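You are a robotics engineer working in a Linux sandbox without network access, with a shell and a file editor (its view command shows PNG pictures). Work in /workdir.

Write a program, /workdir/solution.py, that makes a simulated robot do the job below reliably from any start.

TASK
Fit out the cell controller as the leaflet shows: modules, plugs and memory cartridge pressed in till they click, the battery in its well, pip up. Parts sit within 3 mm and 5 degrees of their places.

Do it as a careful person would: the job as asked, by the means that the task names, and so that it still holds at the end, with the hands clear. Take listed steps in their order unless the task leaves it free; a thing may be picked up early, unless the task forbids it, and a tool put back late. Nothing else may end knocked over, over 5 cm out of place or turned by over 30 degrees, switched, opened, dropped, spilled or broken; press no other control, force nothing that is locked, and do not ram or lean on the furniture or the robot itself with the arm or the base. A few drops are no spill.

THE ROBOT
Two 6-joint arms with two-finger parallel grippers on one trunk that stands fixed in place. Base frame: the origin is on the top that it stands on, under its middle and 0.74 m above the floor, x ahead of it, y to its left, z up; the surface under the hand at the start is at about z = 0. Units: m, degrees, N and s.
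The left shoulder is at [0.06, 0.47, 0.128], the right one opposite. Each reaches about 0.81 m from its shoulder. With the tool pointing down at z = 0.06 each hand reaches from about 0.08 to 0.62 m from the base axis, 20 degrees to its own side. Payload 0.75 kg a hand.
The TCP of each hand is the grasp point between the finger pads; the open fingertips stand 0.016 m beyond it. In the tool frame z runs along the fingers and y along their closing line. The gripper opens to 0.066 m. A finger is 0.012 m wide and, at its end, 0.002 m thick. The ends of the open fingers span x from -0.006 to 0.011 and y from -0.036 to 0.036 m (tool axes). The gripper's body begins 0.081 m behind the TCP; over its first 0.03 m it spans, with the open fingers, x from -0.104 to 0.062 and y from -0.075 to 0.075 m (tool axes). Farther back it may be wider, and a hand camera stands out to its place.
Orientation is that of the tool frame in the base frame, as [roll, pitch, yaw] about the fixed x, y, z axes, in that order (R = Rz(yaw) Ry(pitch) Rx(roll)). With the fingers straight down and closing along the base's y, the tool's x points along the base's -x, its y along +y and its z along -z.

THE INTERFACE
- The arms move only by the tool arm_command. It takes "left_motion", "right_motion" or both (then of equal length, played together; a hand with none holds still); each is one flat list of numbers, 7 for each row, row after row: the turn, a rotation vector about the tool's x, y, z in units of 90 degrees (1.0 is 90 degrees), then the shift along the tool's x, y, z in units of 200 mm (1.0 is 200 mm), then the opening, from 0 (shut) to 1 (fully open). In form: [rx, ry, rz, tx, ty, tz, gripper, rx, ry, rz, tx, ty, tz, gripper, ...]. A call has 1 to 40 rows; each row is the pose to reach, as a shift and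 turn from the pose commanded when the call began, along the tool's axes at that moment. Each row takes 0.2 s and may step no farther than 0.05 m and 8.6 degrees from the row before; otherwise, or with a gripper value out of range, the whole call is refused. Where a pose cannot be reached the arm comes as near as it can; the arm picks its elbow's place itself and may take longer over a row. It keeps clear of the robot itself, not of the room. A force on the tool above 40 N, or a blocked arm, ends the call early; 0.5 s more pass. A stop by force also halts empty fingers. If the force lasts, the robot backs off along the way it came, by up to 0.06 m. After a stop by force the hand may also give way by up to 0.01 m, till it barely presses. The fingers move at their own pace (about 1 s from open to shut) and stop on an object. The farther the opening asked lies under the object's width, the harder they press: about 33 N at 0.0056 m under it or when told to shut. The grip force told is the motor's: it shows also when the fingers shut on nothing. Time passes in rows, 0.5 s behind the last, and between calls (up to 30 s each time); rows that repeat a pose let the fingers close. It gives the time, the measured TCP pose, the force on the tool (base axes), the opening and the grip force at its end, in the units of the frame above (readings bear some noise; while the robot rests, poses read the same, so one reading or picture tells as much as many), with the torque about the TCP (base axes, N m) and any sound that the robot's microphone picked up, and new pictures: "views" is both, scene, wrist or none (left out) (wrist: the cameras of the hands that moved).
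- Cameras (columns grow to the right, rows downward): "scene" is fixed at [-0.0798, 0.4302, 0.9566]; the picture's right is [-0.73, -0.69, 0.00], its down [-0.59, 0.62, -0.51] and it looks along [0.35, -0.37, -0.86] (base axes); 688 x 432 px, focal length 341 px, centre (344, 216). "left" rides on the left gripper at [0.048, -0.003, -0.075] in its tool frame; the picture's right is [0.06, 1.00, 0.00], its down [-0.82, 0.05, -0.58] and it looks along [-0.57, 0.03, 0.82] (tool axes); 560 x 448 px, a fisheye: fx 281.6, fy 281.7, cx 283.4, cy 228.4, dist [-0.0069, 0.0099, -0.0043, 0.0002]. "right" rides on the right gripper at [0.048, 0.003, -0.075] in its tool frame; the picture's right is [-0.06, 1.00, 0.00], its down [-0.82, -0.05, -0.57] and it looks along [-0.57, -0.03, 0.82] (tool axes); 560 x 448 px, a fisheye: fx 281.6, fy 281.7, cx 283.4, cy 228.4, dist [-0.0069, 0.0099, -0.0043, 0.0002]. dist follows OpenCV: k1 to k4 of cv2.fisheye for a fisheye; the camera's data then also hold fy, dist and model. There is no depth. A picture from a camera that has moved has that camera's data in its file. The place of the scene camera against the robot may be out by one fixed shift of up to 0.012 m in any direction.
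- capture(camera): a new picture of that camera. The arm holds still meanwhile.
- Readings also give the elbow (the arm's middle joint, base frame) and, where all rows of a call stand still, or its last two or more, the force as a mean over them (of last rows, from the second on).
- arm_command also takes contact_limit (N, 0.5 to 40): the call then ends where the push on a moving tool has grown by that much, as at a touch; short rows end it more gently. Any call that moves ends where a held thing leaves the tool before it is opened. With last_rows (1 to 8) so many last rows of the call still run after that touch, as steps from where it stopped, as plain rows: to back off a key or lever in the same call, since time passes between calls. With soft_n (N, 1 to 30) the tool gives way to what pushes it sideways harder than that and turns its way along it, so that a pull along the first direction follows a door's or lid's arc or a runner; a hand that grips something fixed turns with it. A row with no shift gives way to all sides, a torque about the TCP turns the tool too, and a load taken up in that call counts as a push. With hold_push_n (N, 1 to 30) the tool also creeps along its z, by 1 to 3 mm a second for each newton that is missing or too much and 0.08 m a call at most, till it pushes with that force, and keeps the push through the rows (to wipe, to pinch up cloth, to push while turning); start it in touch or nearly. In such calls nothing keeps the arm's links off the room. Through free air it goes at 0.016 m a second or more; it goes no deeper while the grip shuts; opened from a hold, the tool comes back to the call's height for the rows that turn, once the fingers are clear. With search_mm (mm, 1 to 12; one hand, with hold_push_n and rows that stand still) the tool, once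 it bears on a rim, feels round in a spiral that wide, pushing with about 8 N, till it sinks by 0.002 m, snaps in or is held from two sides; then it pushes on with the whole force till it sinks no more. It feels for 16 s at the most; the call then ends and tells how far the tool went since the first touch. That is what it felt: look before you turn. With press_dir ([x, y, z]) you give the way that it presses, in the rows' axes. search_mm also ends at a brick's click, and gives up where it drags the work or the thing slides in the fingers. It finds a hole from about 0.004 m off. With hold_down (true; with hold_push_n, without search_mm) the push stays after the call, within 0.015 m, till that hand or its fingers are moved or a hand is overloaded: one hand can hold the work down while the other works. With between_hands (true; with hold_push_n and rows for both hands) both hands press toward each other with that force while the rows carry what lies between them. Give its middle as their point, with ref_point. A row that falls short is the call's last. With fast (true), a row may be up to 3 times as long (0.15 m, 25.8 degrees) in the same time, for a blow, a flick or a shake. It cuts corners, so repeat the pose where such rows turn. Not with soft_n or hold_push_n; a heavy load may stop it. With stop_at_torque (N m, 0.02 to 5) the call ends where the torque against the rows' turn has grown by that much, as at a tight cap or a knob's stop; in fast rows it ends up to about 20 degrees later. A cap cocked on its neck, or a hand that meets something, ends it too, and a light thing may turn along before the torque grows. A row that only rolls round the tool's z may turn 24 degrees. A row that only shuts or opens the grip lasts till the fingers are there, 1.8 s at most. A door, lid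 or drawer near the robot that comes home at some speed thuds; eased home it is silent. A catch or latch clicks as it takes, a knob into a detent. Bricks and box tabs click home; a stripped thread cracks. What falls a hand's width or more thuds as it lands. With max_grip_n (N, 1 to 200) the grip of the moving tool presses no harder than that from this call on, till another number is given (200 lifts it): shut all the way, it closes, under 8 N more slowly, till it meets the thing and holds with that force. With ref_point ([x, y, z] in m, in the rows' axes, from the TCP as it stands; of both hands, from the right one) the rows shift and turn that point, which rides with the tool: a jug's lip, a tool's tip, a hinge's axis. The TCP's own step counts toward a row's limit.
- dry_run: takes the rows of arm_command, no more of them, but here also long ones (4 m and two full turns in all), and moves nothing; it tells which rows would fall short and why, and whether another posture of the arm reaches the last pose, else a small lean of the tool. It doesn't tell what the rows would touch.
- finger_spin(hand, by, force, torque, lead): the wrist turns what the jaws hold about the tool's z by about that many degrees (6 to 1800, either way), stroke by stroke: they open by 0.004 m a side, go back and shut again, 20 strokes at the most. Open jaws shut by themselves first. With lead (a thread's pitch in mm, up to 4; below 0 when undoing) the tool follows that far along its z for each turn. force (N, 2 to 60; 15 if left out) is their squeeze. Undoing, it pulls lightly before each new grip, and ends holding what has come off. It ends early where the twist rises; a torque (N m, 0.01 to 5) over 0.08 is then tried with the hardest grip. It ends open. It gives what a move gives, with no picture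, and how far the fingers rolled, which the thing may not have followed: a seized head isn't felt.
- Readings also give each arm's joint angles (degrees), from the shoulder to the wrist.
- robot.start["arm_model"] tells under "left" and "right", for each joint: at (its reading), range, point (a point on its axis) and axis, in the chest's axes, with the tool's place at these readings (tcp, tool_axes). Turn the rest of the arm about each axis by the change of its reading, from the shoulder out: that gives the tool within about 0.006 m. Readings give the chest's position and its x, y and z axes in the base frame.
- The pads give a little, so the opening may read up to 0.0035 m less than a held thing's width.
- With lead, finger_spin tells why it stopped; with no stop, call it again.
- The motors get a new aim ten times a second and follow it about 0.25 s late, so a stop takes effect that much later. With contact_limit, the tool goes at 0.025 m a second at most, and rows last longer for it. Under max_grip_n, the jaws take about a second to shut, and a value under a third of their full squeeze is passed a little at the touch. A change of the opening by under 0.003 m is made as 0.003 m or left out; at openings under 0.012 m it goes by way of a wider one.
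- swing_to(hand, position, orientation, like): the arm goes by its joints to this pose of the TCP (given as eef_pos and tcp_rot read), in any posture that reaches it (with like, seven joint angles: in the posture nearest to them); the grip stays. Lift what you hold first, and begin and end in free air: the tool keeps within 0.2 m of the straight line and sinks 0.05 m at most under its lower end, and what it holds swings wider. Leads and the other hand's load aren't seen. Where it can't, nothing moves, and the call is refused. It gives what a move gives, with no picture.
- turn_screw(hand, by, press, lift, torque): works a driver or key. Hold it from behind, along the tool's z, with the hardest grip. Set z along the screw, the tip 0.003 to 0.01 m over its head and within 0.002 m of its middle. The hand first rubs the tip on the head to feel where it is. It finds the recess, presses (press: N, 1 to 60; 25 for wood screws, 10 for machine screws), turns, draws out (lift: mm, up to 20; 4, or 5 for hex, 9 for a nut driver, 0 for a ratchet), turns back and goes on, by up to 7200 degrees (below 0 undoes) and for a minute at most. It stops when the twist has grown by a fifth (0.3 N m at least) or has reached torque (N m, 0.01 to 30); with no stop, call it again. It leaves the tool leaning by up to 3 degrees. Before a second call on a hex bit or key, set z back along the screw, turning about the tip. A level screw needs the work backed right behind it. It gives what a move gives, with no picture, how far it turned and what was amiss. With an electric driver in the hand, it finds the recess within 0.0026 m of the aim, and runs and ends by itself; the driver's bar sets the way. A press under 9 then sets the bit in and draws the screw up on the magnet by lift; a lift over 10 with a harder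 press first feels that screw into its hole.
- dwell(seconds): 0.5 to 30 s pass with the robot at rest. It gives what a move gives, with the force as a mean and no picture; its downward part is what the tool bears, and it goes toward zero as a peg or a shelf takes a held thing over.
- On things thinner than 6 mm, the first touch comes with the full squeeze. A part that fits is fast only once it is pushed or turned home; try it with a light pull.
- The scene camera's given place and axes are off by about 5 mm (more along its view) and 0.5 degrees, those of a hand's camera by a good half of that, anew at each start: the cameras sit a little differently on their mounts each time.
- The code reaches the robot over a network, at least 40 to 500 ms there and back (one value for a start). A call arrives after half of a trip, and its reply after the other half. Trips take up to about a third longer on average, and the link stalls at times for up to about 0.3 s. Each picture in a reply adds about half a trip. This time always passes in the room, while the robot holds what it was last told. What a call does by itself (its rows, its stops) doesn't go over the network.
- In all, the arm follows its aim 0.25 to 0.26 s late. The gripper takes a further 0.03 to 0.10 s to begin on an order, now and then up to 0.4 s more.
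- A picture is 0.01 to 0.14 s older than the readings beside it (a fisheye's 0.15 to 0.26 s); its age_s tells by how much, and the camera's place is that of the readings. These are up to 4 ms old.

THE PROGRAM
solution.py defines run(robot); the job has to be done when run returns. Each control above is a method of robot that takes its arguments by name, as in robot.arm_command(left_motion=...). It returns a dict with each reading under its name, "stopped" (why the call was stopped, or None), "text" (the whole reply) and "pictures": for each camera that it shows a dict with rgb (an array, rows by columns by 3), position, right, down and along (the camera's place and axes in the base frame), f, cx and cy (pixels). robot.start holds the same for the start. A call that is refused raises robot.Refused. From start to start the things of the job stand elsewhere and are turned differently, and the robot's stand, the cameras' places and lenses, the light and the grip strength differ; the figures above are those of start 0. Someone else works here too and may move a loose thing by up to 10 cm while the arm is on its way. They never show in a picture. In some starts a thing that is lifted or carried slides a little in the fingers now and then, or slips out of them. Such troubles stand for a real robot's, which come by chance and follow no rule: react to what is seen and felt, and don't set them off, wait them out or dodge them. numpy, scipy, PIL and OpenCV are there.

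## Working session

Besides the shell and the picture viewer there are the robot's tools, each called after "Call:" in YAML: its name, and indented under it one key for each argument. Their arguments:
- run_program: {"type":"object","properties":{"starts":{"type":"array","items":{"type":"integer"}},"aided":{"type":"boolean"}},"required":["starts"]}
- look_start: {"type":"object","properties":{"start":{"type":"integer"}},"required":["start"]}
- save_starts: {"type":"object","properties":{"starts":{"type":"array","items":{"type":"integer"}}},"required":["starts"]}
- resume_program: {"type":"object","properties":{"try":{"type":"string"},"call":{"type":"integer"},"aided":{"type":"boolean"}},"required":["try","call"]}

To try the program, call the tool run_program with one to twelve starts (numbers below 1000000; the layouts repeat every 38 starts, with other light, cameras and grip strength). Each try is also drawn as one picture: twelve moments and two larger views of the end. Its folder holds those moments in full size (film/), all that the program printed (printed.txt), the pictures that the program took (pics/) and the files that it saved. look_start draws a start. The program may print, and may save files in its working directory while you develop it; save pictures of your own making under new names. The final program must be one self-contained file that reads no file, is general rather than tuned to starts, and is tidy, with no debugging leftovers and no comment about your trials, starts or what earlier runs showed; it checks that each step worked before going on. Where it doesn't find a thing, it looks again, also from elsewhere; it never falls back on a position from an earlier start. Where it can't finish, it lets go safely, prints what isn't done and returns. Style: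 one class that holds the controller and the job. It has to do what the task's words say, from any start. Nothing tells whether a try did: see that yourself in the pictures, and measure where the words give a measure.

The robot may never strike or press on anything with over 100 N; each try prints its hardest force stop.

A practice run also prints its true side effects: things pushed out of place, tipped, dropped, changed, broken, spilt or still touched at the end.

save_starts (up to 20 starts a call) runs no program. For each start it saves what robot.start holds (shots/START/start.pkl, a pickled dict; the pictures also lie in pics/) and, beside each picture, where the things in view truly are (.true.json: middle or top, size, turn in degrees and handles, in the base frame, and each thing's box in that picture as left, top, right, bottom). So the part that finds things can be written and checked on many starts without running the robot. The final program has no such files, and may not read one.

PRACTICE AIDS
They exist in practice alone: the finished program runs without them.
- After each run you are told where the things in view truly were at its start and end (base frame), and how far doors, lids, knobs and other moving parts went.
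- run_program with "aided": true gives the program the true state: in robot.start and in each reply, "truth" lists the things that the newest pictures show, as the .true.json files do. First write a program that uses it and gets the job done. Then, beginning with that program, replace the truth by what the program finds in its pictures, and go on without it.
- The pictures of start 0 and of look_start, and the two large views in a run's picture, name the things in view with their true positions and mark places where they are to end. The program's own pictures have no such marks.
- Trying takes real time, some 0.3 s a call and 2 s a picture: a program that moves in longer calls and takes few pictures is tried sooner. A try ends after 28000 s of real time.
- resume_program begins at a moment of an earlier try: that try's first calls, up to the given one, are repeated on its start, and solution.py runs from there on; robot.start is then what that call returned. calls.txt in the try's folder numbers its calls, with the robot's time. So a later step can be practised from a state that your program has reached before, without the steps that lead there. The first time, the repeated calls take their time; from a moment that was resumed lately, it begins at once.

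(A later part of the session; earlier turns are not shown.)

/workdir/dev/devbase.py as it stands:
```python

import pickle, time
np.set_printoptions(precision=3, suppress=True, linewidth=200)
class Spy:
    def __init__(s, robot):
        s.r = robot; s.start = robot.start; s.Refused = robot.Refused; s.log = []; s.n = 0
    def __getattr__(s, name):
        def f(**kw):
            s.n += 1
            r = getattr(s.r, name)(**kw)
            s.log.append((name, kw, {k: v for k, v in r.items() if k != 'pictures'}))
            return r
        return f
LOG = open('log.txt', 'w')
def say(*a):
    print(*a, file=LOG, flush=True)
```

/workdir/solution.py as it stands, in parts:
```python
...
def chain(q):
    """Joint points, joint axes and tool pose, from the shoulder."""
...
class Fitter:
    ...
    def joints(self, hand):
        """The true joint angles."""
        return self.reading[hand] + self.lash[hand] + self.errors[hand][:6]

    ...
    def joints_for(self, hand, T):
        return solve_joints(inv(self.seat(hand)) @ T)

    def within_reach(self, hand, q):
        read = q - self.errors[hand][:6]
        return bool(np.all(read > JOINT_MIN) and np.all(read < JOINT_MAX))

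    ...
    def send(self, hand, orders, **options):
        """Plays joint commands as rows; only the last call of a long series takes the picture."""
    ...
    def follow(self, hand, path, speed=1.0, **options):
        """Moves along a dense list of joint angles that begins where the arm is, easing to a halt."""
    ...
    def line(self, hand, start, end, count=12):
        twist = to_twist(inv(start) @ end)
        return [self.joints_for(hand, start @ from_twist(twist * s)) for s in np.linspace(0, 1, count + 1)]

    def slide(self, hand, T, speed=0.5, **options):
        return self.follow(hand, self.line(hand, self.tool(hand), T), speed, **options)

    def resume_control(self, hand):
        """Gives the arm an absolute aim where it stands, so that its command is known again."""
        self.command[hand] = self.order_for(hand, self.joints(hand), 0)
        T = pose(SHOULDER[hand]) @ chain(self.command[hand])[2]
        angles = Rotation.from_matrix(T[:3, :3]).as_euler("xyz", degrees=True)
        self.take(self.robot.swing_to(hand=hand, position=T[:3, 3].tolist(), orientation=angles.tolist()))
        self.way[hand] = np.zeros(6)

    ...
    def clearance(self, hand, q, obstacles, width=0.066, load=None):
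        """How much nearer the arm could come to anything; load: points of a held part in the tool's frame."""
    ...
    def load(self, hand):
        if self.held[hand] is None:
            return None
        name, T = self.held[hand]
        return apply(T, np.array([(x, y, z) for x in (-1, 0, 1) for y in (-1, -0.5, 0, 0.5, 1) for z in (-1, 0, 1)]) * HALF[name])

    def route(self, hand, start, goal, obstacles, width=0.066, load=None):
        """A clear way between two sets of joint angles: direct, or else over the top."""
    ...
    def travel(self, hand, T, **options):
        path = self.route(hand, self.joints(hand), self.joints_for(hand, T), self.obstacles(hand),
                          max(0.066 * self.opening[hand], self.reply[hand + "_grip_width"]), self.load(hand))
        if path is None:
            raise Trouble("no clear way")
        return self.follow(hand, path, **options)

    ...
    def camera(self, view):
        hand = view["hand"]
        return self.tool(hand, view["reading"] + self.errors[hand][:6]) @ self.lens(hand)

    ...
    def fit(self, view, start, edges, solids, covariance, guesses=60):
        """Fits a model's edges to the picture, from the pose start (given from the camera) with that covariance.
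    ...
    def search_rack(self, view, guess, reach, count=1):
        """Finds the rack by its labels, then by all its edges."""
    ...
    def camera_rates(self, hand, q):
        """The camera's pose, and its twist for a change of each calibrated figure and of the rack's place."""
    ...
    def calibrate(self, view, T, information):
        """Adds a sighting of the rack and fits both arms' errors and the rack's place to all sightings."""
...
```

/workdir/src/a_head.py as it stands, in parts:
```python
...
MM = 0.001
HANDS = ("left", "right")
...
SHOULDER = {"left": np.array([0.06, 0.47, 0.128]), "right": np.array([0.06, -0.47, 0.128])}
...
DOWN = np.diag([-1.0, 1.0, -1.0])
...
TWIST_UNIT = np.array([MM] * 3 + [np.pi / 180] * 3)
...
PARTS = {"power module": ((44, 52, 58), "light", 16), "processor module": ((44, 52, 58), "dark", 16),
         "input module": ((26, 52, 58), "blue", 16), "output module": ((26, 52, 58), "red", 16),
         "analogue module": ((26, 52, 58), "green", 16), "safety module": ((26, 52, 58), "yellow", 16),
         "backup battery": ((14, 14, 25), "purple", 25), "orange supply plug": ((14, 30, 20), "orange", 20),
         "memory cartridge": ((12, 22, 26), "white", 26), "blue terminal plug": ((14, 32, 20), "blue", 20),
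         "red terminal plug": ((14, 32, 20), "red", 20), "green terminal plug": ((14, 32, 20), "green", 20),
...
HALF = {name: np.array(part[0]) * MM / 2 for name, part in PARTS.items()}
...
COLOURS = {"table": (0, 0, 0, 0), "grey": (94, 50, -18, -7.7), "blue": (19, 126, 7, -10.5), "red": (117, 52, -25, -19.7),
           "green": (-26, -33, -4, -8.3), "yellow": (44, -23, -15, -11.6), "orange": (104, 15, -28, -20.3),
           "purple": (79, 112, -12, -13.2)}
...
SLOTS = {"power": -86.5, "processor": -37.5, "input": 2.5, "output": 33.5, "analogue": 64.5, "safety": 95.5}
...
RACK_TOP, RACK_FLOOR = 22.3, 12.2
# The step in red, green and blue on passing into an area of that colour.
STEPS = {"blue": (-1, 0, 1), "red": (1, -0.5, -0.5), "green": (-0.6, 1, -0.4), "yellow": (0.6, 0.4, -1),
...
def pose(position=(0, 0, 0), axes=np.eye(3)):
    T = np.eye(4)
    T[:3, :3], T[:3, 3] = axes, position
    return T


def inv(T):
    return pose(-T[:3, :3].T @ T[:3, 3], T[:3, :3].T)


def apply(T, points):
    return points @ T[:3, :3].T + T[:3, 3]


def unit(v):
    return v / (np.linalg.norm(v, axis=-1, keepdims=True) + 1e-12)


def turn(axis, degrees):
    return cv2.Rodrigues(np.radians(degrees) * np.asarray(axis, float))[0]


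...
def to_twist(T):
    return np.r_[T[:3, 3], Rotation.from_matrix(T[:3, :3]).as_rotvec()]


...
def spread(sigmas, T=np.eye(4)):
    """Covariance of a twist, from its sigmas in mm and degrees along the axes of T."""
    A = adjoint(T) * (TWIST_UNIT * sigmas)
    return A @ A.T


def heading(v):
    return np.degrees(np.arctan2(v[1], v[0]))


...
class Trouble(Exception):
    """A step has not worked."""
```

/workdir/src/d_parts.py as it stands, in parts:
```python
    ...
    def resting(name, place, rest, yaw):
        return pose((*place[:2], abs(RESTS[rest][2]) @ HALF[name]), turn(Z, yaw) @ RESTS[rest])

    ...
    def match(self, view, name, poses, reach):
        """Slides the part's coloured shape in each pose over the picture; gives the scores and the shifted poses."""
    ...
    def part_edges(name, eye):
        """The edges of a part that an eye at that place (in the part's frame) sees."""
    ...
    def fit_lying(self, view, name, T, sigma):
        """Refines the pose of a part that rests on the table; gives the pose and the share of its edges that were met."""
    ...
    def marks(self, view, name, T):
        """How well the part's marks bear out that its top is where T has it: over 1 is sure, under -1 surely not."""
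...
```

```bash
cd /workdir && python3 - <<'E'
import pickle
D=pickle.load(open('runs/009_start3/data.pkl','rb'))
n,kw,r=D['log'][10]; print(n,[k for k in r]); print(r['text'][:1200])
E
cat > src/f_work.py <<'E'

    # ---------------------------------------------------------------- looking closely

    def aimed(self, hand, target, distance, lean, bearing, spin, ray=(-0.2, 0, 1)):
        """A tool pose whose camera sees the target from that distance, lean and bearing."""
        axes = turn(Z, bearing) @ turn(Y, lean) @ turn(Z, spin) @ DOWN
        return pose(target - distance * axes @ unit(np.array(ray)) - axes @ self.lens(hand)[:3, 3], axes)

    def look_from(self, hand, poses, value=lambda q: 0, gap=0.015):
        """Goes to the best of the poses that is clear, and gives the picture from there."""
        self.make_room(hand)
        obstacles, now = self.obstacles(hand), self.joints(hand)
        postures = [q for q in (self.joints_for(hand, T) for T in poses) if self.within_reach(hand, q)]
        for q in sorted(postures, key=lambda q: abs(q - now).max() / 100 - value(q)):
            if self.clearance(hand, q, obstacles) > gap:
                path = self.route(hand, now, q, obstacles)
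                if path is not None:
                    self.opening[hand] = 1.0
                    self.follow(hand, path, views="wrist")
                    self.check_free(hand)
                    return self.picture(hand)
        return None

    def check_free(self, hand):
        if self.reply["stopped"]:
            reason = self.reply["stopped"]
            self.resume_control(hand)
            raise Trouble(f"the {hand} arm stopped: {reason}")

    def parking(self, hand):
        return pose((0.25, SHOULDER[hand][1], 0.25), DOWN)

    def make_room(self, hand):
        """Parks the other arm."""
        other = HANDS[hand == "left"]
        if np.linalg.norm(self.tool(other)[:3, 3] - self.parking(other)[:3, 3]) > 0.05:
            self.travel(other, self.parking(other))

    def recognise(self, view, name, place, reach, rests):
        """The part's best pose near that place in the picture, with its score and the verdict of its marks."""
        yaws = [0] if "battery" in name else range(0, 180 if PARTS[name][1] not in COLOURS or "plug" in name else 360, 15)
        found = [max(self.match(view, name, [self.resting(name, place, rest, yaw) for yaw in yaws], reach), key=lambda f: f[0])
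                 for rest in rests]
        score, T = max(found, key=lambda f: f[0])
        if score < 0.45:
            return None
        turns = (0, 180) if "plug" in name else (0,) if PARTS[name][1] in COLOURS else (0, 90, 180, 270)
        fits = [self.fit_lying(view, name, pose(T[:3, 3], turn(Z, angle) @ T[:3, :3]), 2.5) for angle in turns]
        verdict, edges, T = max(((self.marks(view, name, T), edges, T) for T, edges in fits), key=lambda f: min(f[0], 3) + 8 * f[1])
        return T, score, edges, verdict

    # ---------------------------------------------------------------- grips

    def grip_at(self, name, T, across, tilt):
        """The tool pose that takes a part across that direction; with a positive tilt the camera side is up."""
        level = np.c_[np.cross(Z, across), across, -Z]
        axes = level @ turn(Y, tilt)
        extent = lambda direction: abs(direction @ T[:3, :3]) @ HALF[name]
        depth = 0.008
        for face in (-Z, np.sign(tilt) * level[:, 0])[:1 + (tilt in TURNING_TILTS)]:
            depth = min(depth, (extent(face) - 0.003 - 0.0045 * abs(axes[:, 0] @ face)) / (axes[:, 2] @ face))
        if tilt == 0 and T[2, 2] > 0.9:
            depth = GRIP_DEPTH[name.split()[-1]] * MM - extent(Z)
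        return pose(T[:3, 3] + (depth - 0.016) * axes[:, 2] - 0.002 * axes[:, 0], axes)

    def gap(self, name, grip):
        """The width of the part between the fingers; grip: the part in the tool's frame."""
        return 2 * (HALF[name][0] if "battery" in name else abs(grip[1, :3]) @ HALF[name])

    def hover(self, name, T, tool):
        """The tool pose above a grip, with the fingertips clear of the part."""
        top = T[2, 3] + abs(T[2, :3]) @ HALF[name]
        return pose((top + 0.018 - apply(tool, 0.016 * Z)[2]) * Z) @ tool

    def ease(self, hand, tool, obstacles, width, load=None, rise=0.04):
        """How well the hand can come down to that pose: over nought if it can."""
        postures = [self.joints_for(hand, pose(up * Z) @ tool) for up in (0, rise)]
        if not all(self.within_reach(hand, q) for q in postures):
            return -1
        room = min(self.clearance(hand, q, obstacles, width, load) for q in postures)
        return -1 if room < 0 else 1 + min(room, 0.004) * 100 - max(0, 45 - postures[0][2]) / 60

    def seat_of(self, name):
        """Where a part belongs, in the rack's frame."""
        module, x, y, z, yaw = SEATS[name]
        return pose(np.array([SLOTS[module] + x, y, z]) * MM, turn(Z, yaw))

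    def options(self, name, T, hands=HANDS, tilts=None):
        """The grips that are open for a part at T: ease, hand, tool pose and tilt."""
        upright = T[2, 2] > 0.9
        if "battery" in name and upright:
            directions = [turn(Z, angle)[:, 0] for angle in range(0, 360, 30)]
        elif "battery" in name:
            directions = [sign * np.cross(Z, T[:3, 2]) for sign in (-1, 1)]
        else:
            directions = [sign * T[:3, axis] for axis in range(3) for sign in (-1, 1) if abs(T[2, axis]) < 0.5]
        for hand in hands:
            obstacles = self.obstacles(hand, (name,))
            for across in directions:
                for tilt in tilts or (0, 20, -20, -40) + TURNING_TILTS:
                    tool = self.grip_at(name, T, unit(across * (1, 1, 0)), tilt)
                    ease = self.ease(hand, tool, obstacles, min(self.gap(name, inv(tool) @ T) + 0.014, 0.066))
                    if ease > 0:
                        yield ease, hand, tool, tilt

    def fitting_grips(self, name, T):
        """The grips with which a part that stands at T can be taken and fitted: ease, hand and tool pose."""
        if T[2, 2] < 0.9:
            return
        for ease, hand, tool, _ in self.options(name, T, tilts=(0,)):
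            grip = inv(tool) @ T
            if abs(grip[1, 1]) > 0.9 or "battery" in name:
                end = self.rack @ self.seat_of(name) @ inv(grip)
                reach = self.ease(hand, pose(0.004 * Z) @ end, self.obstacles(hand, (name,)), self.gap(name, grip) + 0.006, rise=0.08)
                if reach > 0:
                    yield ease + reach, hand, tool

    def moves_left(self, name, T):
        """A rough count of the moves that a part at T needs before it can be fitted."""
        best = max((grip[0] for grip in self.fitting_grips(name, T)), default=0)
        if best:
            return 0.9 - 0.3 * best
        away = np.linalg.norm((self.rack @ self.seat_of(name) - T)[:2, 3])
        if T[2, 2] > 0.9:
            return 1 + away
        turning = [ease for ease, _, tool, tilt in self.options(name, T, tilts=TURNING_TILTS) if tool[:3, 2] @ T[:3, 2] < -0.3]
        return away + (2.2 - 0.3 * max(turning) if turning else 4)

    def places(self, name, hand, grip, axes, count):
        """Poses on the table where the hand can set down a part that it holds by that grip, turned about z from axes."""
        obstacles, width = self.obstacles(hand, (name,)), self.gap(name, grip) + 0.014
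        near = self.rack @ self.seat_of(name)
        radius = np.linalg.norm(HALF[name][:2]) + 0.012
        for _ in range(count):
            spot = near[:3, 3] + self.random.normal(size=3) * (0.13, 0.17, 0)
            T = pose((*spot[:2], abs(axes[2]) @ HALF[name]), turn(Z, self.random.uniform(0, 360)) @ axes)
            if self.on_table(T[:3, 3], 0.1) and self.distance(T[:3, 3], obstacles) > radius:
                ease = self.ease(hand, T @ inv(grip), obstacles, min(width, 0.066))
                if ease > 0:
                    yield ease, T

    def on_table(self, point, margin=0.0):
        x, y, _ = point - self.rack[:3, 3]
        return -0.1 + margin < point[0] and x < 0.55 - margin and abs(y) < 0.62 - margin

    @staticmethod
    def distance(point, obstacles):
        places, halves, radii = obstacles
        beyond = np.maximum(abs(places[:, :3, :3] @ point + places[:, :3, 3]) - halves, 0)
        return np.hypot(np.maximum(np.hypot(beyond[:, 0], beyond[:, 1]) - radii, 0), beyond[:, 2]).min()

    def plan_move(self, name):
        """The hand, grip and place that bring a part nearest to being fitted."""
        T = self.where[name]
        square = T[:3, :3] if "battery" in name else turn(Z, 0) @ T[:3, :3]
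        plans = []
        grips = sorted(self.options(name, T), key=lambda option: -option[0] + abs(option[3]) / 100)
        for turning in (True, False):
            chosen = [g for g in grips if (g[3] in TURNING_TILTS) == turning and not (turning and T[2, 2] < g[2][:3, 2] @ T[:3, 2] * 0)]
            for ease, hand, tool, tilt in chosen[:8]:
                axes = turn(tool[:3, 1], -90 * np.sign(tilt) * turning) @ square
                if turning and axes[2, 2] < T[2, 2] + 0.5:
                    continue
                grip = inv(tool) @ T
                spots = sorted(self.places(name, hand, grip, self.levelled(axes), 250), key=lambda spot: -spot[0])
                for landing, goal in spots[:8]:
                    far = np.linalg.norm((goal - T)[:2, 3]) + np.linalg.norm((goal - self.rack @ self.seat_of(name))[:2, 3])
                    plans.append((self.moves_left(name, goal) - 0.3 * (ease + landing) + 0.5 * far, hand, tool, goal))
            if plans and min(plan[0] for plan in plans) < 0.3:
                break
        if not plans:
            raise Trouble("no grip is free")
        return min(plans, key=lambda plan: plan[0])[1:]

    @staticmethod
    def levelled(axes):
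        """The nearest axes of which one is upright."""
        up = axes[:, np.argmax(abs(axes[2]))]
        up = up * np.sign(up[2])
        return cv2.Rodrigues(np.cross(up, Z))[0] @ axes

    # ---------------------------------------------------------------- taking and setting down

    def set_fingers(self, hand, width, **options):
        self.opening[hand] = float(min(width / 0.066, 1))
        return self.send(hand, [self.command[hand]] * 2, **options)

    def pick(self, hand, name, tool):
        """Takes a part, after a last look at it from above the grip."""
        self.make_room(hand)
        grip = inv(tool) @ self.where[name]
        width = self.gap(name, grip)
        self.opening[hand] = 1.0
        self.travel(hand, self.hover(name, self.where[name], tool), views="wrist")
        for _ in range(3):
            self.check_free(hand)
            view = self.picture(hand)
            before = self.where[name]
            score, T = self.match(view, name, [before], 0.012)[0]
            T, edges = self.fit_lying(view, name, T, 2.5)
            say('hover', name, '%.2f %.2f' % (score, edges), to_twist(inv(before) @ T) / TWIST_UNIT, 'marks %.1f' % self.marks(view, name, T))
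            if score < 0.45 or edges < 0.45:
                raise Trouble("it is not where it was")
            self.where[name] = T = pose(T[:3, 3], self.levelled(T[:3, :3]))
            tool = T @ inv(grip)
            off = to_twist(inv(self.tool(hand)) @ self.hover(name, T, tool)) / TWIST_UNIT
            if np.linalg.norm(off) < 4:
                break
            self.slide(hand, self.hover(name, T, tool), views="wrist")
        self.set_fingers(hand, width + 0.014)
        above = self.hover(name, T, tool)
        self.follow(hand, self.line(hand, self.tool(hand), pose(-0.008 * Z) @ above, 3) + self.line(hand, pose(-0.008 * Z) @ above, tool)[1:], 0.35)
        self.check_free(hand)
        say('down', to_twist(inv(tool) @ self.tool(hand)) / TWIST_UNIT)
        self.set_fingers(hand, 0)
        say('shut', self.reply[hand + "_grip_width"], self.reply[hand + "_gripper_force"], self.reply[hand + "_force"])
        if abs(self.reply[hand + "_grip_width"] - width + 0.0015) > 0.004:
            self.set_fingers(hand, width + 0.014)
            self.slide(hand, above)
            raise Trouble("the grip has missed")
        grip = inv(self.tool(hand)) @ self.where.pop(name)
        grip[1, 3] = 0
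        self.held[hand] = name, grip
        self.slide(hand, pose(0.03 * Z) @ tool, views="wrist")
        self.measure_grip(hand)

    def measure_grip(self, hand):
        """Checks that the part is still held, and sees how it sits in the fingers; gives the picture."""
        name, grip = self.held[hand]
        view = self.picture(hand)
        if self.reply[hand + "_grip_width"] < self.gap(name, grip) - 0.006:
            self.held[hand] = None
            raise Trouble("it has slipped out")
        lens = self.lens(hand)
        seen, _, score = self.fit(view, inv(lens) @ grip, lambda eye: self.part_edges(name, eye), [],
                                  spread([2, 0.7, 2, 1, 3, 1], inv(grip) @ pose(0.012 * Z)))
        say('grip', name, '%.2f' % score, to_twist(lens @ seen @ inv(grip)) / TWIST_UNIT, (lens @ seen)[:3, 3] / MM)
        self.held[hand] = name, lens @ seen
        return view

    def set_down(self, hand, goal):
        name, grip = self.held[hand]
        self.travel(hand, pose(0.02 * Z) @ goal @ inv(grip), views="wrist")
        self.check_free(hand)
        self.measure_grip(hand)
        grip = self.held[hand][1]
        tool = goal @ inv(grip)
        self.slide(hand, tool, 0.25)
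        say('set', to_twist(inv(tool) @ self.tool(hand)) / TWIST_UNIT, self.reply[hand + "_force"], self.reply["stopped"])
        self.set_fingers(hand, self.gap(name, grip) + 0.014)
        self.held[hand], self.where[name] = None, goal
        self.slide(hand, self.hover(name, goal, tool))
E
python3 - <<'E'
p='/workdir/src/a_head.py'; t=open(p).read()
t=t.replace('''# The step in red''','''# Where each part belongs: its slot, the place of its middle from that slot's, and its turn.
SEATS = {"power module": ("power", 0, 0, 41.2, 0), "processor module": ("processor", 0, 0, 41.2, 0),
         "input module": ("input", 0, 0, 41.2, 0), "output module": ("output", 0, 0, 41.2, 0),
         "analogue module": ("analogue", 0, 0, 41.2, 0), "safety module": ("safety", 0, 0, 41.2, 0),
         "backup battery": ("processor", 10, -5, 70, 0), "orange supply plug": ("power", 0, -8, 68, 90),
         "memory cartridge": ("processor", -10, -5, 70, 0), "blue terminal plug": ("input", 0, -5, 68, 0),
         "red terminal plug": ("output", 0, -5, 68, 0), "green terminal plug": ("analogue", 0, -5, 68, 0),
         "yellow terminal plug": ("safety", 0, -5, 68, 0)}
# How far below its top the fingertips take an upright part, in mm.
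GRIP_DEPTH = {"module": 26, "battery": 9, "plug": 7, "cartridge": 9}
# A part is turned a quarter by taking it with the hand at one of these tilts and setting it down at the other.
TURNING_TILTS = (35, -55)
# The step in red''')
open(p,'w').write(t)
E
cat > dev/e7.py <<'E'
class Exp(Fitter):
    def picture(s, hand, tag=''):
        v = Fitter.picture(s, hand)
        s.views.append(dict({k: x for k, x in v.items() if k not in ('smooth', 'open')}, tag=tag or sys._getframe(1).f_code.co_name, part=s.part, n=s.robot.n, truth=s.truth(), held=s.held[hand], where=dict(s.where), errors={h: e.copy() for h, e in s.errors.items()}, rack=s.rack))
        return v
    def truth(s):
        for l in s.robot.log[-3:]: s.TR.update({t['name']: t for t in l[2].get('truth') or []})
        return dict(s.TR)
    def calib(s, h, n):
        r = s.random.uniform
        for i in range(n):
            def gain(q):
                cam, J = s.camera_rates(h, q)
                return np.linalg.slogdet(np.eye(6) + np.linalg.inv(spread([.7, .7, .7, .2, .2, .2])) @ J @ s.covariance @ J.T)[1]
            v = s.look_from(h, [s.aimed(h, apply(s.rack, np.array([0.03, -0.01, 0.02])), r(0.18, 0.3), r(0, 40), r(-180, 180), r(-180, 180), (r(-.2, 0.1), r(-.15, .15), 1)) for _ in range(300)], gain, 0.035)
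            g = inv(s.camera(v)) @ s.rack
            T, I, sc = s.search_rack(v, g, 0.05, 2)
            if sc > 0.5: s.calibrate(v, T, I)
            say('cal', h, 'score %.2f' % sc, None if T is None else to_twist(T @ inv(g)) / TWIST_UNIT)
    def setup(s, n=7):
        s.views = []; s.part = None
        s.TR = {t['name']: t for t in s.robot.start['truth']}
        for h in HANDS:
            s.resume_control(h)
        for h in HANDS:
            T = s.tool(h); T[0, 3] = 0.25; T[2, 3] = 0.27
            s.slide(h, T, 1.0)
        s.make_room('left')
        for x, pitch in ((0.2, -3), (0.2, 12), (0.2, -15)):
            s.travel('left', pose([x, 0.08, 0.24], turn(Y, -pitch) @ DOWN), views='wrist')
            v = s.picture('left', 'first'); cam = s.camera(v)
            T, I, sc = s.search_rack(v, inv(cam) @ pose([0.24, 0, 0], turn(Z, -90)), 0.16, 3)
            if sc > 0.5: break
        lf = s.TR['leaflet']; s.leaflet = pose(np.array(lf['centre']) * (1, 1, 0), turn(Z, lf['yaw']))
        W = cam @ T; s.rack = pose([W[0, 3], W[1, 3], 0], turn(Z, heading(W[:3, 0])))
        s.calibrate(v, T, I); say('first', sc, s.rack[:2, 3], heading(s.rack[:3, 0]))
        s.calib('left', n); s.calib('right', n)
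        for n, t in s.truth().items():
            if n in PARTS: s.where[n] = s.resting(n, np.array(t['centre']), 'upright' if 'battery' in n else 'side', 0)
    def inspect(s, n, rests=None):
        r = s.random.uniform
        for k in range(4):
            T = s.where[n]; h = 'left' if T[1, 3] > 0 else 'right'
            bearing = (lambda: r(-180, 180)) if k == 0 else (lambda: heading(T[:3, 2]) + r(-30, 30) + 180 * s.random.integers(2))
            v = s.look_from(h, [s.aimed(h, T[:3, 3], r(0.15, 0.2), r(20, 40), bearing(), r(-180, 180), (r(-.3, 0), 0, 1)) for _ in range(200)])
            if v is None: continue
            f = s.recognise(v, n, T[:3, 3], 0.015, rests or ['upright' if 'battery' in n else 'side'])
            say('inspect', n, f and f[1:])
            if f:
                s.where[n] = pose(f[0][:3, 3], s.levelled(f[0][:3, :3]))
                if f[3] >= 1: return
        raise Trouble('not seen')
    def dump(s):
        pickle.dump(dict(views=s.views, errors=s.errors, rack=s.rack, mount=s.mount, log=s.robot.log, TR=s.TR, start=s.robot.start, cov=s.covariance), open('data.pkl', 'wb'))
E
sed -i 's/^import pickle, time/import pickle, time, sys, traceback/' dev/devbase.py
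cat > dev/e7run.py <<'E'
def run(robot):
    s = Exp(Spy(robot)); r = s.random.uniform
    try:
        s.setup()
        names = list(PARTS)
        for n in names:
            s.part = n
            try:
                s.inspect(n)
                if 'battery' in n: continue
                t = time.process_time()
                hand, tool, goal = s.plan_move(n)
                say('plan', n, hand, 'tilt %.0f' % np.degrees(np.arcsin(tool[2, 0])), s.where[n][:2, 3], goal[:3, 3], goal[2, 2], 'cpu %.1f' % (time.process_time() - t))
                s.pick(hand, n, tool)
                s.set_down(hand, goal)
                for k in range(2):
                    v = s.look_from(hand, [s.aimed(hand, apply(goal, HALF[n] * Z), r(0.125, 0.15), r(0, 15) + 35 * k, r(-180, 180), r(-180, 180), (r(-.2, 0), 0, 1)) for _ in range(200)], gap=0.008)
                    if v:
                        sc, T = s.match(v, n, [goal], 0.012)[0]; T, e = s.fit_lying(v, n, T, 2.5)
                        say('stood', '%.2f %.2f' % (sc, e), to_twist(inv(goal) @ T) / TWIST_UNIT, s.TR[n], 'yaw', heading(T[:3, 0]))
                        s.views[-1].update(tag='stood', fit=T)
            except Trouble as e:
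                say('TROUBLE', n, e); print(n, e)
                if any(s.held.values()): break
    except Exception:
        say(traceback.format_exc()); print('exception')
    finally:
        s.dump()
E
cat src/*.py dev/devbase.py dev/e7.py dev/e7run.py > solution.py; python3 -c "import ast;ast.parse(open('solution.py').read())"
```

```text
arm_command ['stopped', 'text', 't', 'left_eef_pos', 'left_tcp_rot', 'left_force', 'left_torque', 'left_grip_width', 'left_gripper_force', 'left_joint angles', 'left_elbow', 'right_eef_pos', 'right_tcp_rot', 'right_force', 'right_torque', 'right_grip_width', 'right_gripper_force', 'right_joint angles', 'right_elbow', "left joints allow a turn about the tool's z of", 'chest position', 'chest axes', 'truth']
t: 40.1
left_eef_pos: [0.3326, 0.0519, 0.13]
left_tcp_rot: [150.1, -28.8, -77.2]
left_force: [11.2, -10.2, -0.6]
left_torque: [0.2, 0.06, -0.19]
left_grip_width: 0.066
left_gripper_force: 0.1
left_joint angles: [41.9, 26.0, 0.0, 81.4, 42.5, 73.8, 124.0]
left_elbow: [0.198, 0.3461, 0.3722]
right_eef_pos: [0.25, -0.469, 0.2487]
right_tcp_rot: [179.8, -0.1, 180.0]
right_force: [1.4, -0.9, 0.0]
right_torque: [0.0, 0.06, -0.03]
right_grip_width: 0.066
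right_gripper_force: 0.1
right_joint angles: [0.1, -31.9, 0.0, 115.3, 0.2, 96.7, 0.0]
right_elbow: [-0.0479, -0.4699, 0.4141]
left joints allow a turn about the tool's z of: [300.0, -50.0]
chest position: [-0.0002, 0.0001, 0.1282]
chest axes: [[1.0, 0.0, 0.0], [0.0, 1.0, 0.0], [0.0, 0.0, 1.0]]
```

Call:
run_program:
  starts: [3,8]
  aided: true

```text
start 3: the program ran to its end; ended at 429 s after 135 calls; force stops 0; side effects: none; picture: runs/010_start3/film.png
truly, at the start (base frame, m): backup battery middle [0.381, 0.391, 0.013], turned -153.0 degrees; power module middle [0.279, 0.297, 0.022], turned 109.0 degrees; processor module middle [0.093, -0.086, 0.022], turned 22.0 degrees; input module middle [0.164, 0.03, 0.013], turned 102.0 degrees; output module middle [0.142, -0.341, 0.013], turned 12.0 degrees; analogue module middle [0.301, -0.401, 0.013], turned -29.0 degrees; safety module middle [0.191, -0.088, 0.013], turned -107.0 degrees; blue terminal plug middle [0.39, -0.132, 0.007], turned 126.0 degrees; red terminal plug middle [0.225, -0.304, 0.007], turned 95.0 degrees; green terminal plug middle [0.563, -0.405, 0.007], turned 51.0 degrees; yellow terminal plug middle [0.436, -0.432, 0.007], turned -150.0 degrees; orange supply plug middle [0.386, 0.021, 0.007], turned 123.0 degrees; memory cartridge middle [0.304, 0.208, 0.006], turned -65.0 degrees; leaflet middle [0.554, 0.01, 0.133], turned -86.0 degrees
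truly, at the end (base frame, m): backup battery middle [0.381, 0.391, 0.013], turned -153.0 degrees; power module middle [0.354, 0.126, 0.022], turned 154.0 degrees; processor module middle [0.114, -0.106, 0.022], turned 170.0 degrees; input module middle [0.18, 0.026, 0.013], turned -176.0 degrees; output module middle [0.142, -0.341, 0.013], turned 12.0 degrees; analogue module middle [0.301, -0.401, 0.013], turned -29.0 degrees; safety module middle [0.191, -0.088, 0.013], turned -107.0 degrees; blue terminal plug middle [0.39, -0.132, 0.007], turned 126.0 degrees; red terminal plug middle [0.225, -0.304, 0.007], turned 95.0 degrees; green terminal plug middle [0.563, -0.405, 0.007], turned 51.0 degrees; yellow terminal plug middle [0.436, -0.432, 0.007], turned -150.0 degrees; orange supply plug middle [0.386, 0.021, 0.007], turned 123.0 degrees; memory cartridge middle [0.197, 0.097, 0.013], turned 173.0 degrees; leaflet middle [0.554, 0.01, 0.133], turned -86.0 degrees
output module the grip has missed
analogue module the grip has missed
safety module the grip has missed
orange supply plug no grip is free
blue terminal plug the grip has missed
red terminal plug not seen
green terminal plug the grip has missed
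yellow terminal plug no grip is free

start 8: the program ran to its end; ended at 468 s after 147 calls; force stops 0; side effects: none; picture: runs/010_start8/film.png
truly, at the start (base frame, m): backup battery middle [0.14, 0.181, 0.013], turned -172.0 degrees; power module middle [0.45, 0.458, 0.022], turned 26.0 degrees; processor module middle [0.375, 0.213, 0.022], turned -156.0 degrees; input module middle [0.41, 0.326, 0.013], turned 154.0 degrees; output module middle [0.11, -0.052, 0.013], turned -80.0 degrees; analogue module middle [0.211, -0.298, 0.013], turned -45.0 degrees; safety module middle [0.325, -0.248, 0.013], turned 163.0 degrees; blue terminal plug middle [0.328, 0.061, 0.007], turned 58.0 degrees; red terminal plug middle [0.379, -0.133, 0.007], turned -82.0 degrees; green terminal plug middle [0.377, -0.335, 0.007], turned -18.0 degrees; yellow terminal plug middle [0.297, -0.413, 0.007], turned 12.0 degrees; orange supply plug middle [0.081, 0.217, 0.007], turned -152.0 degrees; memory cartridge middle [0.167, 0.266, 0.006], turned 102.0 degrees; leaflet middle [0.556, 0.035, 0.133], turned -97.0 degrees
truly, at the end (base frame, m): backup battery middle [0.14, 0.181, 0.013], turned -172.0 degrees; power module middle [0.397, 0.531, 0.022], turned 32.0 degrees; processor module middle [0.343, 0.157, 0.022], turned -72.0 degrees; input module middle [0.272, 0.217, 0.013], turned -87.0 degrees; output module middle [0.143, 0.002, 0.013], turned -166.0 degrees; analogue module middle [0.147, -0.15, 0.013], turned 41.0 degrees; safety module middle [0.242, -0.159, 0.013], turned 172.0 degrees; blue terminal plug middle [0.328, 0.061, 0.007], turned 58.0 degrees; red terminal plug middle [0.379, -0.133, 0.007], turned -82.0 degrees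; green terminal plug middle [0.31, -0.154, 0.007], turned 126.0 degrees; yellow terminal plug middle [0.233, -0.221, 0.007], turned 24.0 degrees; orange supply plug middle [0.102, 0.138, 0.007], turned 135.0 degrees; memory cartridge middle [0.208, 0.196, 0.006], turned -19.0 degrees; leaflet middle [0.556, 0.035, 0.133], turned -97.0 degrees
power module not seen
blue terminal plug no grip is free
red terminal plug no grip is free
```

```bash
cd /workdir && cut -c1-200 runs/010_start3/log.txt | tail -n +16 | head -90
```

```text
inspect power module (0.7973189949989319, np.float64(0.7558513826485461), np.float64(14.762611924922425))
plan power module left tilt -20 [0.283 0.294] [0.292 0.119 0.022] -5.09424819337813e-16 cpu 2.4
hover power module 0.88 0.74 [-0.617 -1.167  0.821  0.22   0.116 -0.05 ] marks 16.0
down [ 0.839  0.145 -1.003 -0.026  0.07   0.032]
shut 0.0514 33.1 [-2.0, 1.8, 4.1]
grip power module 0.76 [ 0.413  0.031 -1.947 -0.162  0.041 -0.1  ] [1.826 0.051 5.901]
grip power module 0.69 [ 0.098  0.001  0.318  0.285 -0.407  0.133] [1.882 0.027 6.232]
set [-0.276  0.212 -0.56   0.193 -0.167 -0.023] [0.0, 0.7, 6.3] None
stood 0.55 0.69 [-0.777 -0.552 -0.896  0.114 -0.012  0.018] {'name': 'power module', 'centre': [0.289, 0.123, 0.022], 'size': [0.044, 0.052, 0.058], 'yaw': 158.0, 'tilt': 90, 'foot_top_z': [0.0, 0.044
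stood 0.73 0.73 [-1.145 -0.33  -1.044  0.057  0.028  0.166] {'name': 'power module', 'centre': [0.289, 0.123, 0.022], 'size': [0.044, 0.052, 0.058], 'yaw': 158.0, 'tilt': 90, 'foot_top_z': [0.0, 0.044
inspect processor module (0.7033588886260986, np.float64(0.7000276135235468), np.float64(13.454362547788161))
plan processor module right tilt 0 [ 0.09  -0.087] [ 0.112 -0.106  0.022] 1.246122767053002e-15 cpu 2.0
hover processor module 0.86 0.75 [-0.565 -1.532 -2.554 -0.108 -0.032 -0.146] marks 5.3
down [ 0.261  0.237 -0.61  -0.136  0.208 -0.111]
shut 0.0578 33.1 [-1.1, -3.6, 4.5]
grip processor module 0.70 [ 0.119  1.017 -1.745  0.184  0.221  0.556] [1.891 1.007 6.563]
grip processor module 0.70 [-0.81   0.084  2.378  0.211  4.31  -0.346] [1.575 1.054 8.784]
set [ 0.292 -1.015  0.481  0.056  0.295 -0.082] [1.6, 9.3, -4.5] None
stood 0.82 0.80 [-2.645  2.154  1.639  0.25   0.061 -0.062] {'name': 'processor module', 'centre': [0.114, -0.106, 0.022], 'size': [0.044, 0.052, 0.058], 'yaw': 170.0, 'tilt': 90, 'foot_top_z': [0.0, 
stood 0.73 0.75 [-1.397  1.46   0.095  0.134 -0.078 -0.217] {'name': 'processor module', 'centre': [0.114, -0.106, 0.022], 'size': [0.044, 0.052, 0.058], 'yaw': 170.0, 'tilt': 90, 'foot_top_z': [0.0, 
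inspect input module (0.6970914006233215, np.float64(0.7641969049768581), np.float64(8.896110751445038))
plan input module left tilt 0 [0.165 0.028] [0.181 0.023 0.013] 4.0460258091428805e-16 cpu 2.1
hover input module 0.75 0.75 [-0.113 -0.193 -0.411  0.319  0.034  0.125] marks 8.6
down [ 0.535  0.324 -1.038  0.023  0.012  0.135]
shut 0.0574 32.7 [0.8, -5.2, 9.5]
grip input module 0.57 [ 0.572 -0.604 -1.577 -1.258  0.57  -0.355] [ 2.235 -0.423  7.148]
grip input module 0.53 [ 0.224 -0.248 -0.161 -0.382 -0.783 -0.223] [ 2.36  -0.631  7.02 ]
set [-0.459 -0.566 -0.685 -0.21  -0.249  0.069] [-1.2, -0.2, 7.0] None
stood 0.74 0.67 [-0.983  0.008 -0.09  -0.502 -0.044 -0.14 ] {'name': 'input module', 'centre': [0.18, 0.026, 0.013], 'size': [0.026, 0.052, 0.058], 'yaw': -176.0, 'tilt': 90, 'foot_top_z': [0.0, 0.026
stood 0.52 0.80 [-1.419  1.066 -0.288 -0.762 -0.121 -0.096] {'name': 'input module', 'centre': [0.18, 0.026, 0.013], 'size': [0.026, 0.052, 0.058], 'yaw': -176.0, 'tilt': 90, 'foot_top_z': [0.0, 0.026
inspect output module (0.6345047354698181, np.float64(0.7029687134659007), np.float64(13.811389039879467))
plan output module right tilt 0 [ 0.137 -0.34 ] [ 0.281 -0.272  0.013] 8.432124541561611e-16 cpu 1.4
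hover output module 0.61 0.67 [-1.174 -1.769 -1.002 -0.376 -0.068  0.001] marks 14.0
hover output module 0.62 0.68 [ 0.378 -0.672 -0.841 -0.124 -0.065  0.035] marks 16.1
hover output module 0.60 0.69 [ 0.004  0.936 -0.408  0.043 -0.055  0.014] marks 15.8
down [ -7.691   3.839 -47.682  -0.18   -0.04   -0.199]
shut 0.0 22.7 [0.3, -0.7, 2.7]
TROUBLE output module the grip has missed
inspect analogue module (0.6548197269439697, np.float64(0.5898289848617463), np.float64(3.563658425376194))
plan analogue module right tilt 0 [ 0.296 -0.403] [ 0.351 -0.288  0.013] 5.504129726423066e-16 cpu 2.0
hover analogue module 0.83 0.73 [-0.555 -0.705 -1.989  0.456  0.011 -0.035] marks 7.1
hover analogue module 0.80 0.74 [-0.372  0.546  0.788 -0.06   0.003 -0.058] marks 7.0
hover analogue module 0.82 0.74 [-0.201 -0.25  -0.231  0.101  0.022 -0.065] marks 6.9
down [  8.137   4.154 -47.327  -0.16   -0.018  -0.388]
shut 0.0 26.0 [2.0, 2.0, 2.7]
TROUBLE analogue module the grip has missed
inspect safety module (0.7178575396537781, np.float64(0.7464635991195372), np.float64(13.85259466721328))
plan safety module right tilt 0 [ 0.191 -0.09 ] [ 0.386 -0.193  0.013] 1.1424615294036578e-15 cpu 2.2
hover safety module 0.74 0.65 [-0.659 -0.296 -0.067 -0.004  0.039 -0.024] marks 20.9
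hover safety module 0.70 0.66 [-0.252  0.525  0.043  0.013  0.035 -0.031] marks 21.4
hover safety module 0.69 0.69 [-0.478  0.339  0.286  0.194  0.019 -0.023] marks 21.3
down [ -4.791   7.114 -47.603  -0.102   0.16    0.283]
shut 0.0 24.2 [-0.8, -0.4, 3.1]
TROUBLE safety module the grip has missed
inspect backup battery (0.4948921203613281, np.float64(0.5988467267815973), 1.0)
inspect orange supply plug (0.8676937222480774, np.float64(0.7160825443965627), np.float64(0.0))
inspect orange supply plug (0.8645825982093811, np.float64(0.7283312021067101), np.float64(0.9755552140606601))
inspect orange supply plug (0.8681020736694336, np.float64(0.6309525181502847), np.float64(2.325582981109619))
TROUBLE orange supply plug no grip is free
inspect memory cartridge (0.8389591574668884, np.float64(0.8640995415102322), np.float64(3.321775767484757))
plan memory cartridge left tilt 35 [0.308 0.204] [0.203 0.095 0.013] 0.9999999999999998 cpu 0.4
hover memory cartridge 0.86 0.91 [-0.702 -0.718  0.712 -0.163 -0.022 -0.001] marks 1.8
down [ 0.304 -0.319 -0.451  0.172 -0.216 -0.076]
shut 0.0208 32.7 [0.0, -0.9, 4.5]
grip memory cartridge 0.90 [ 0.505  0.205 -0.241  0.22   0.693 -0.238] [ 2.474  0.137 15.255]
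grip memory cartridge 0.93 [-0.347 -0.025  1.767 -0.084 -1.37   0.106] [ 1.761  0.139 17.077]
set [-0.282  0.197 -0.734 -0.035 -0.221 -0.059] [-0.5, 4.8, 3.2] None
stood 0.77 0.84 [ 3.789  0.002 -0.869 -0.003  0.199 -1.309] {'name': 'memory cartridge', 'centre': [0.197, 0.097, 0.013], 'size': [0.012, 0.022, 0.026], 'yaw': 173.0, 'tilt': 0, 'foot_top_z': [0.0, 0.
stood 0.56 0.68 [ 3.117  1.87  -0.997 -0.01  -0.043  0.591] {'name': 'memory cartridge', 'centre': [0.197, 0.097, 0.013], 'size': [0.012, 0.022, 0.026], 'yaw': 173.0, 'tilt': 0, 'foot_top_z': [0.0, 0.
inspect blue terminal plug (0.85158371925354, np.float64(0.7805821329274595), np.float64(1.4650733861469845))
plan blue terminal plug right tilt 0 [ 0.388 -0.136] [ 0.384 -0.077  0.007] -7.184102591829812e-16 cpu 2.3
hover blue terminal plug 0.86 0.80 [-0.611 -0.314  0.397  0.792  0.004  0.007] marks 3.6
hover blue terminal plug 0.85 0.80 [ 0.074 -0.522 -0.424 -0.135 -0.007 -0.001] marks 3.9
hover blue terminal plug 0.86 0.80 [-0.111  0.568  0.298 -0.16  -0.008 -0.001] marks 3.8
down [  1.403  -8.467 -48.283   0.081  -0.102  -0.269]
shut 0.0 24.8 [-3.3, -2.8, 0.7]
TROUBLE blue terminal plug the grip has missed
inspect red terminal plug (0.7709571123123169, np.float64(0.7080510902360617), np.float64(0.883193850517273))
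inspect red terminal plug (0.7914260029792786, np.float64(0.761448166715055), np.float64(0.3656669557094574))
inspect red terminal plug (0.7779909372329712, np.float64(0.7934960694182697), np.float64(0.46114713891270187))
inspect red terminal plug (0.7745436429977417, np.float64(0.810587396077945), np.float64(0.45938250667310293))
TROUBLE red terminal plug not seen
inspect green terminal plug (0.888218104839325, np.float64(0.7619043108389153), np.float64(0.5642373142101264))
inspect green terminal plug (0.8620775938034058, np.float64(0.856898567090083), np.float64(2.82131857760749))
plan green terminal plug right tilt 0 [ 0.557 -0.41 ] [ 0.383 -0.225  0.007] 4.1202509589760756e-16 cpu 2.6
hover green terminal plug 0.90 0.82 [-0.934 -1.143 -0.344 -0.312 -0.023 -0.012] marks 0.0
hover green terminal plug 0.93 0.84 [-0.463 -0.494  0.27   0.198 -0.014 -0.027] marks 0.0
hover green terminal plug 0.89 0.83 [-0.255  0.429 -0.584 -0.14  -0.019 -0.022] marks 0.0
down [  2.936  -9.813 -47.438   0.235  -0.233  -0.004]
shut 0.0 25.7 [2.1, 0.8, 3.1]
```

```bash
cd /workdir && cat > dev/lg.py <<'E'
import pickle,sys,re
D=pickle.load(open(sys.argv[1]+'/data.pkl','rb'))
a,b=(int(sys.argv[2]),int(sys.argv[3])) if len(sys.argv)>2 else (0,9999)
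for i,(n,kw,r) in enumerate(D['log']):
    if not a<=i+1<=b: continue
    x=[l for l in r['text'].split('\n') if not re.match(r'(t:|left_|right_|chest|left joints|right joints|truth)',l)]
    h='left' if 'left_motion' in kw or kw.get('hand')=='left' else 'right'
    if x or len(sys.argv)>2: print(i+1,n,h,len(kw.get(h+'_motion',[]))//7,r.get('t'),r.get(h+'_eef_pos'),r.get(h+'_force'),r.get(h+'_grip_width'),r.get(h+'_joint angles') if len(sys.argv)>4 else '',r['stopped'],' | '.join(x)[:400])
E
python3 dev/lg.py runs/010_start3 | head -20;  python3 dev/lg.py runs/010_start8 | head
```

```text
63 arm_command right 19 226.7 [0.1458, -0.3311, 0.0695] [0.1, 0.5, 4.5] 0.066  None right hand out of reach, approached as far as the arm can: row 17 (row 17: the arm would meet the robot's body; short by 0.009 m and 0.0 degrees)
68 arm_command right 8 234.8 [0.1483, -0.3306, 0.0654] [0.1, 0.0, 4.3] 0.066  None right hand out of reach, approached as far as the arm can: row 2 (row 2: the arm would meet the robot's body; short by 0.004 m and 0.0 degrees)
```

```bash
cd /workdir && cat > dev/q1.py <<'E'
exec(open('dev/off.py').read())
say=print
s,V=load('runs/010_start3')
v=[v for v in V if v['part']=='power module'][-1]; s.where=dict(v['where']); n='power module'
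s.where[n]=[v for v in V if v['part']=='power module' and v['tag']=='pick'][0]['where'][n]
lf=s.D['TR']['leaflet']; s.leaflet=pose(np.array(lf['centre'])*(1,1,0),turn(Z,lf['yaw']))
for h in HANDS: s.reading[h]=s.joints_for(h,s.parking(h))-s.errors[h][:6]
T=s.where[n]
for ease,hand,tool,tilt in s.options(n,T):
    axes=turn(tool[:3,1],-90*np.sign(tilt))@T[:3,:3]
    if tilt in TURNING_TILTS and axes[2,2]>.5:
        print(hand,tilt,ease,len(list(s.places(n,hand,inv(tool)@T,axes,250))))
        for e,g in list(s.places(n,hand,inv(tool)@T,axes,250))[:5]: print('   ',e,g[:3,3],s.moves_left(n,g))
    else: print('-',hand,tilt,ease)
for sg in (1,-1):
  for tilt in TURNING_TILTS:
    tool=s.grip_at(n,T,sg*T[:3,1],tilt); q=s.joints_for('left',tool); print(sg,tilt,tool[:3,2]@T[:3,2],q,s.within_reach('left',q),s.clearance('left',q,s.obstacles('left',(n,))))
E
python3 dev/q1.py
```

```text
- left 0 1.4
- left 20 1.4
- left -20 1.4
- left -40 1.4
left 35 1.4 25
    1.4 [0.21  0.196 0.029] 0.06000000000000005
    1.2753953727073404 [ 0.396 -0.071  0.029] 0.06000000000000005
    1.4 [0.367 0.182 0.029] 0.06000000000000005
    1.4 [0.3   0.154 0.029] 0.06000000000000005
    1.4 [0.212 0.174 0.029] 0.06000000000000005
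- left -55 1.4
- left 0 1.4
- left 20 1.4
- left -20 1.4
- left -40 1.4
- left 35 1.4
left -55 1.4 40
    1.4 [0.362 0.256 0.029] 0.06000000000000005
    1.4 [0.355 0.292 0.029] 0.06000000000000005
    1.4 [0.268 0.158 0.029] 0.06000000000000005
    1.4 [0.247 0.204 0.029] 0.06000000000000005
    1.4 [ 0.406 -0.037  0.029] 0.06000000000000005
- left 0 1.4
- left 20 1.4
- left -20 1.4
- left -40 1.4
- left 35 1.4
- left -55 1.4
- left 0 1.4
- left 20 1.4
- left -20 1.4
- left -40 1.4
- left 35 1.4
- left -55 1.4
1 35 0.573576436935741 [-47.902  21.292 109.743  13.145  82.068  18.134] True 0.010057735212325615
1 -55 -0.8191520438795828 [ -5.042   2.63  158.407 -98.846  49.592 156.346] True 0.01132682584840654
-1 35 -0.57357643576635 [-18.108  -7.377 151.733 -66.099  30.475 -69.394] True 0.010057735213238621
-1 -55 0.8191520446983992 [ -50.496   33.568   99.38    17.187   99.871 -164.165] True 0.008940498905910846
```

```bash
cd /workdir && cat > dev/e8run.py <<'E'
def run(robot):
    s = Fitter(Spy(robot)); r = s.random.uniform; out = []
    try:
        for h in HANDS: s.resume_control(h)
        for h in HANDS:
            T = s.tool(h); T[0, 3] = 0.25; T[2, 3] = 0.27
            s.slide(h, T, 1.0)
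        for h in HANDS: s.travel(h, s.parking(h))
        h = 'right' if robot.start['right_eef_pos'][0] > 0.3395 and robot.start['right_eef_pos'][0] < 0.3402 else 'left'
        obs = s.obstacles(h)
        while len(out) < 500:
            c = SHOULDER[h] if r() < .6 else np.zeros(3)
            p = c * (1, 1, 0) + turn(Z, r(-180, 180))[:, 0] * r(0.06, 0.3) + r(0.015, 0.12) * Z
            T = pose(p, turn(Z, r(-180, 180)) @ DOWN @ turn(Y, s.random.choice([0, 0, 35, -55, 20, -20])))
            q = s.joints_for(h, T)
            if p[0] < -0.05 or not s.within_reach(h, q): continue
            c = s.clearance(h, q, obs)
            if not -0.01 < c < 0.06 or c > s.clearance(h, q, tuple(o[:1] * 1 for o in obs)) - 1e-4 and r() < .8: continue
            path = s.route(h, s.joints(h), q, obs)
            if path is None: continue
            path = path[np.linspace(0, len(path) - 1, 13).astype(int)[1:]]
            back = inv(chain(s.command[h])[2]); rows = []
            for qq in path:
                tw = to_twist(back @ chain(qq)[2]); rows += [*tw[3:] / (np.pi / 2), *tw[:3] / 0.2, 1.0]
            try: rep = s.robot.dry_run(**{h + '_motion': [float(x) for x in rows]})
            except Exception as e: rep = {'text': 'REFUSED ' + str(e)}
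            out.append((h, q, c, {k: v for k, v in rep.items() if k != 'pictures'}))
    except Exception:
        say(traceback.format_exc()); print('exception')
    pickle.dump(out, open('dry.pkl', 'wb'))
E
cat src/*.py dev/devbase.py dev/e8run.py > solution.py
```

```text
(no output)
```

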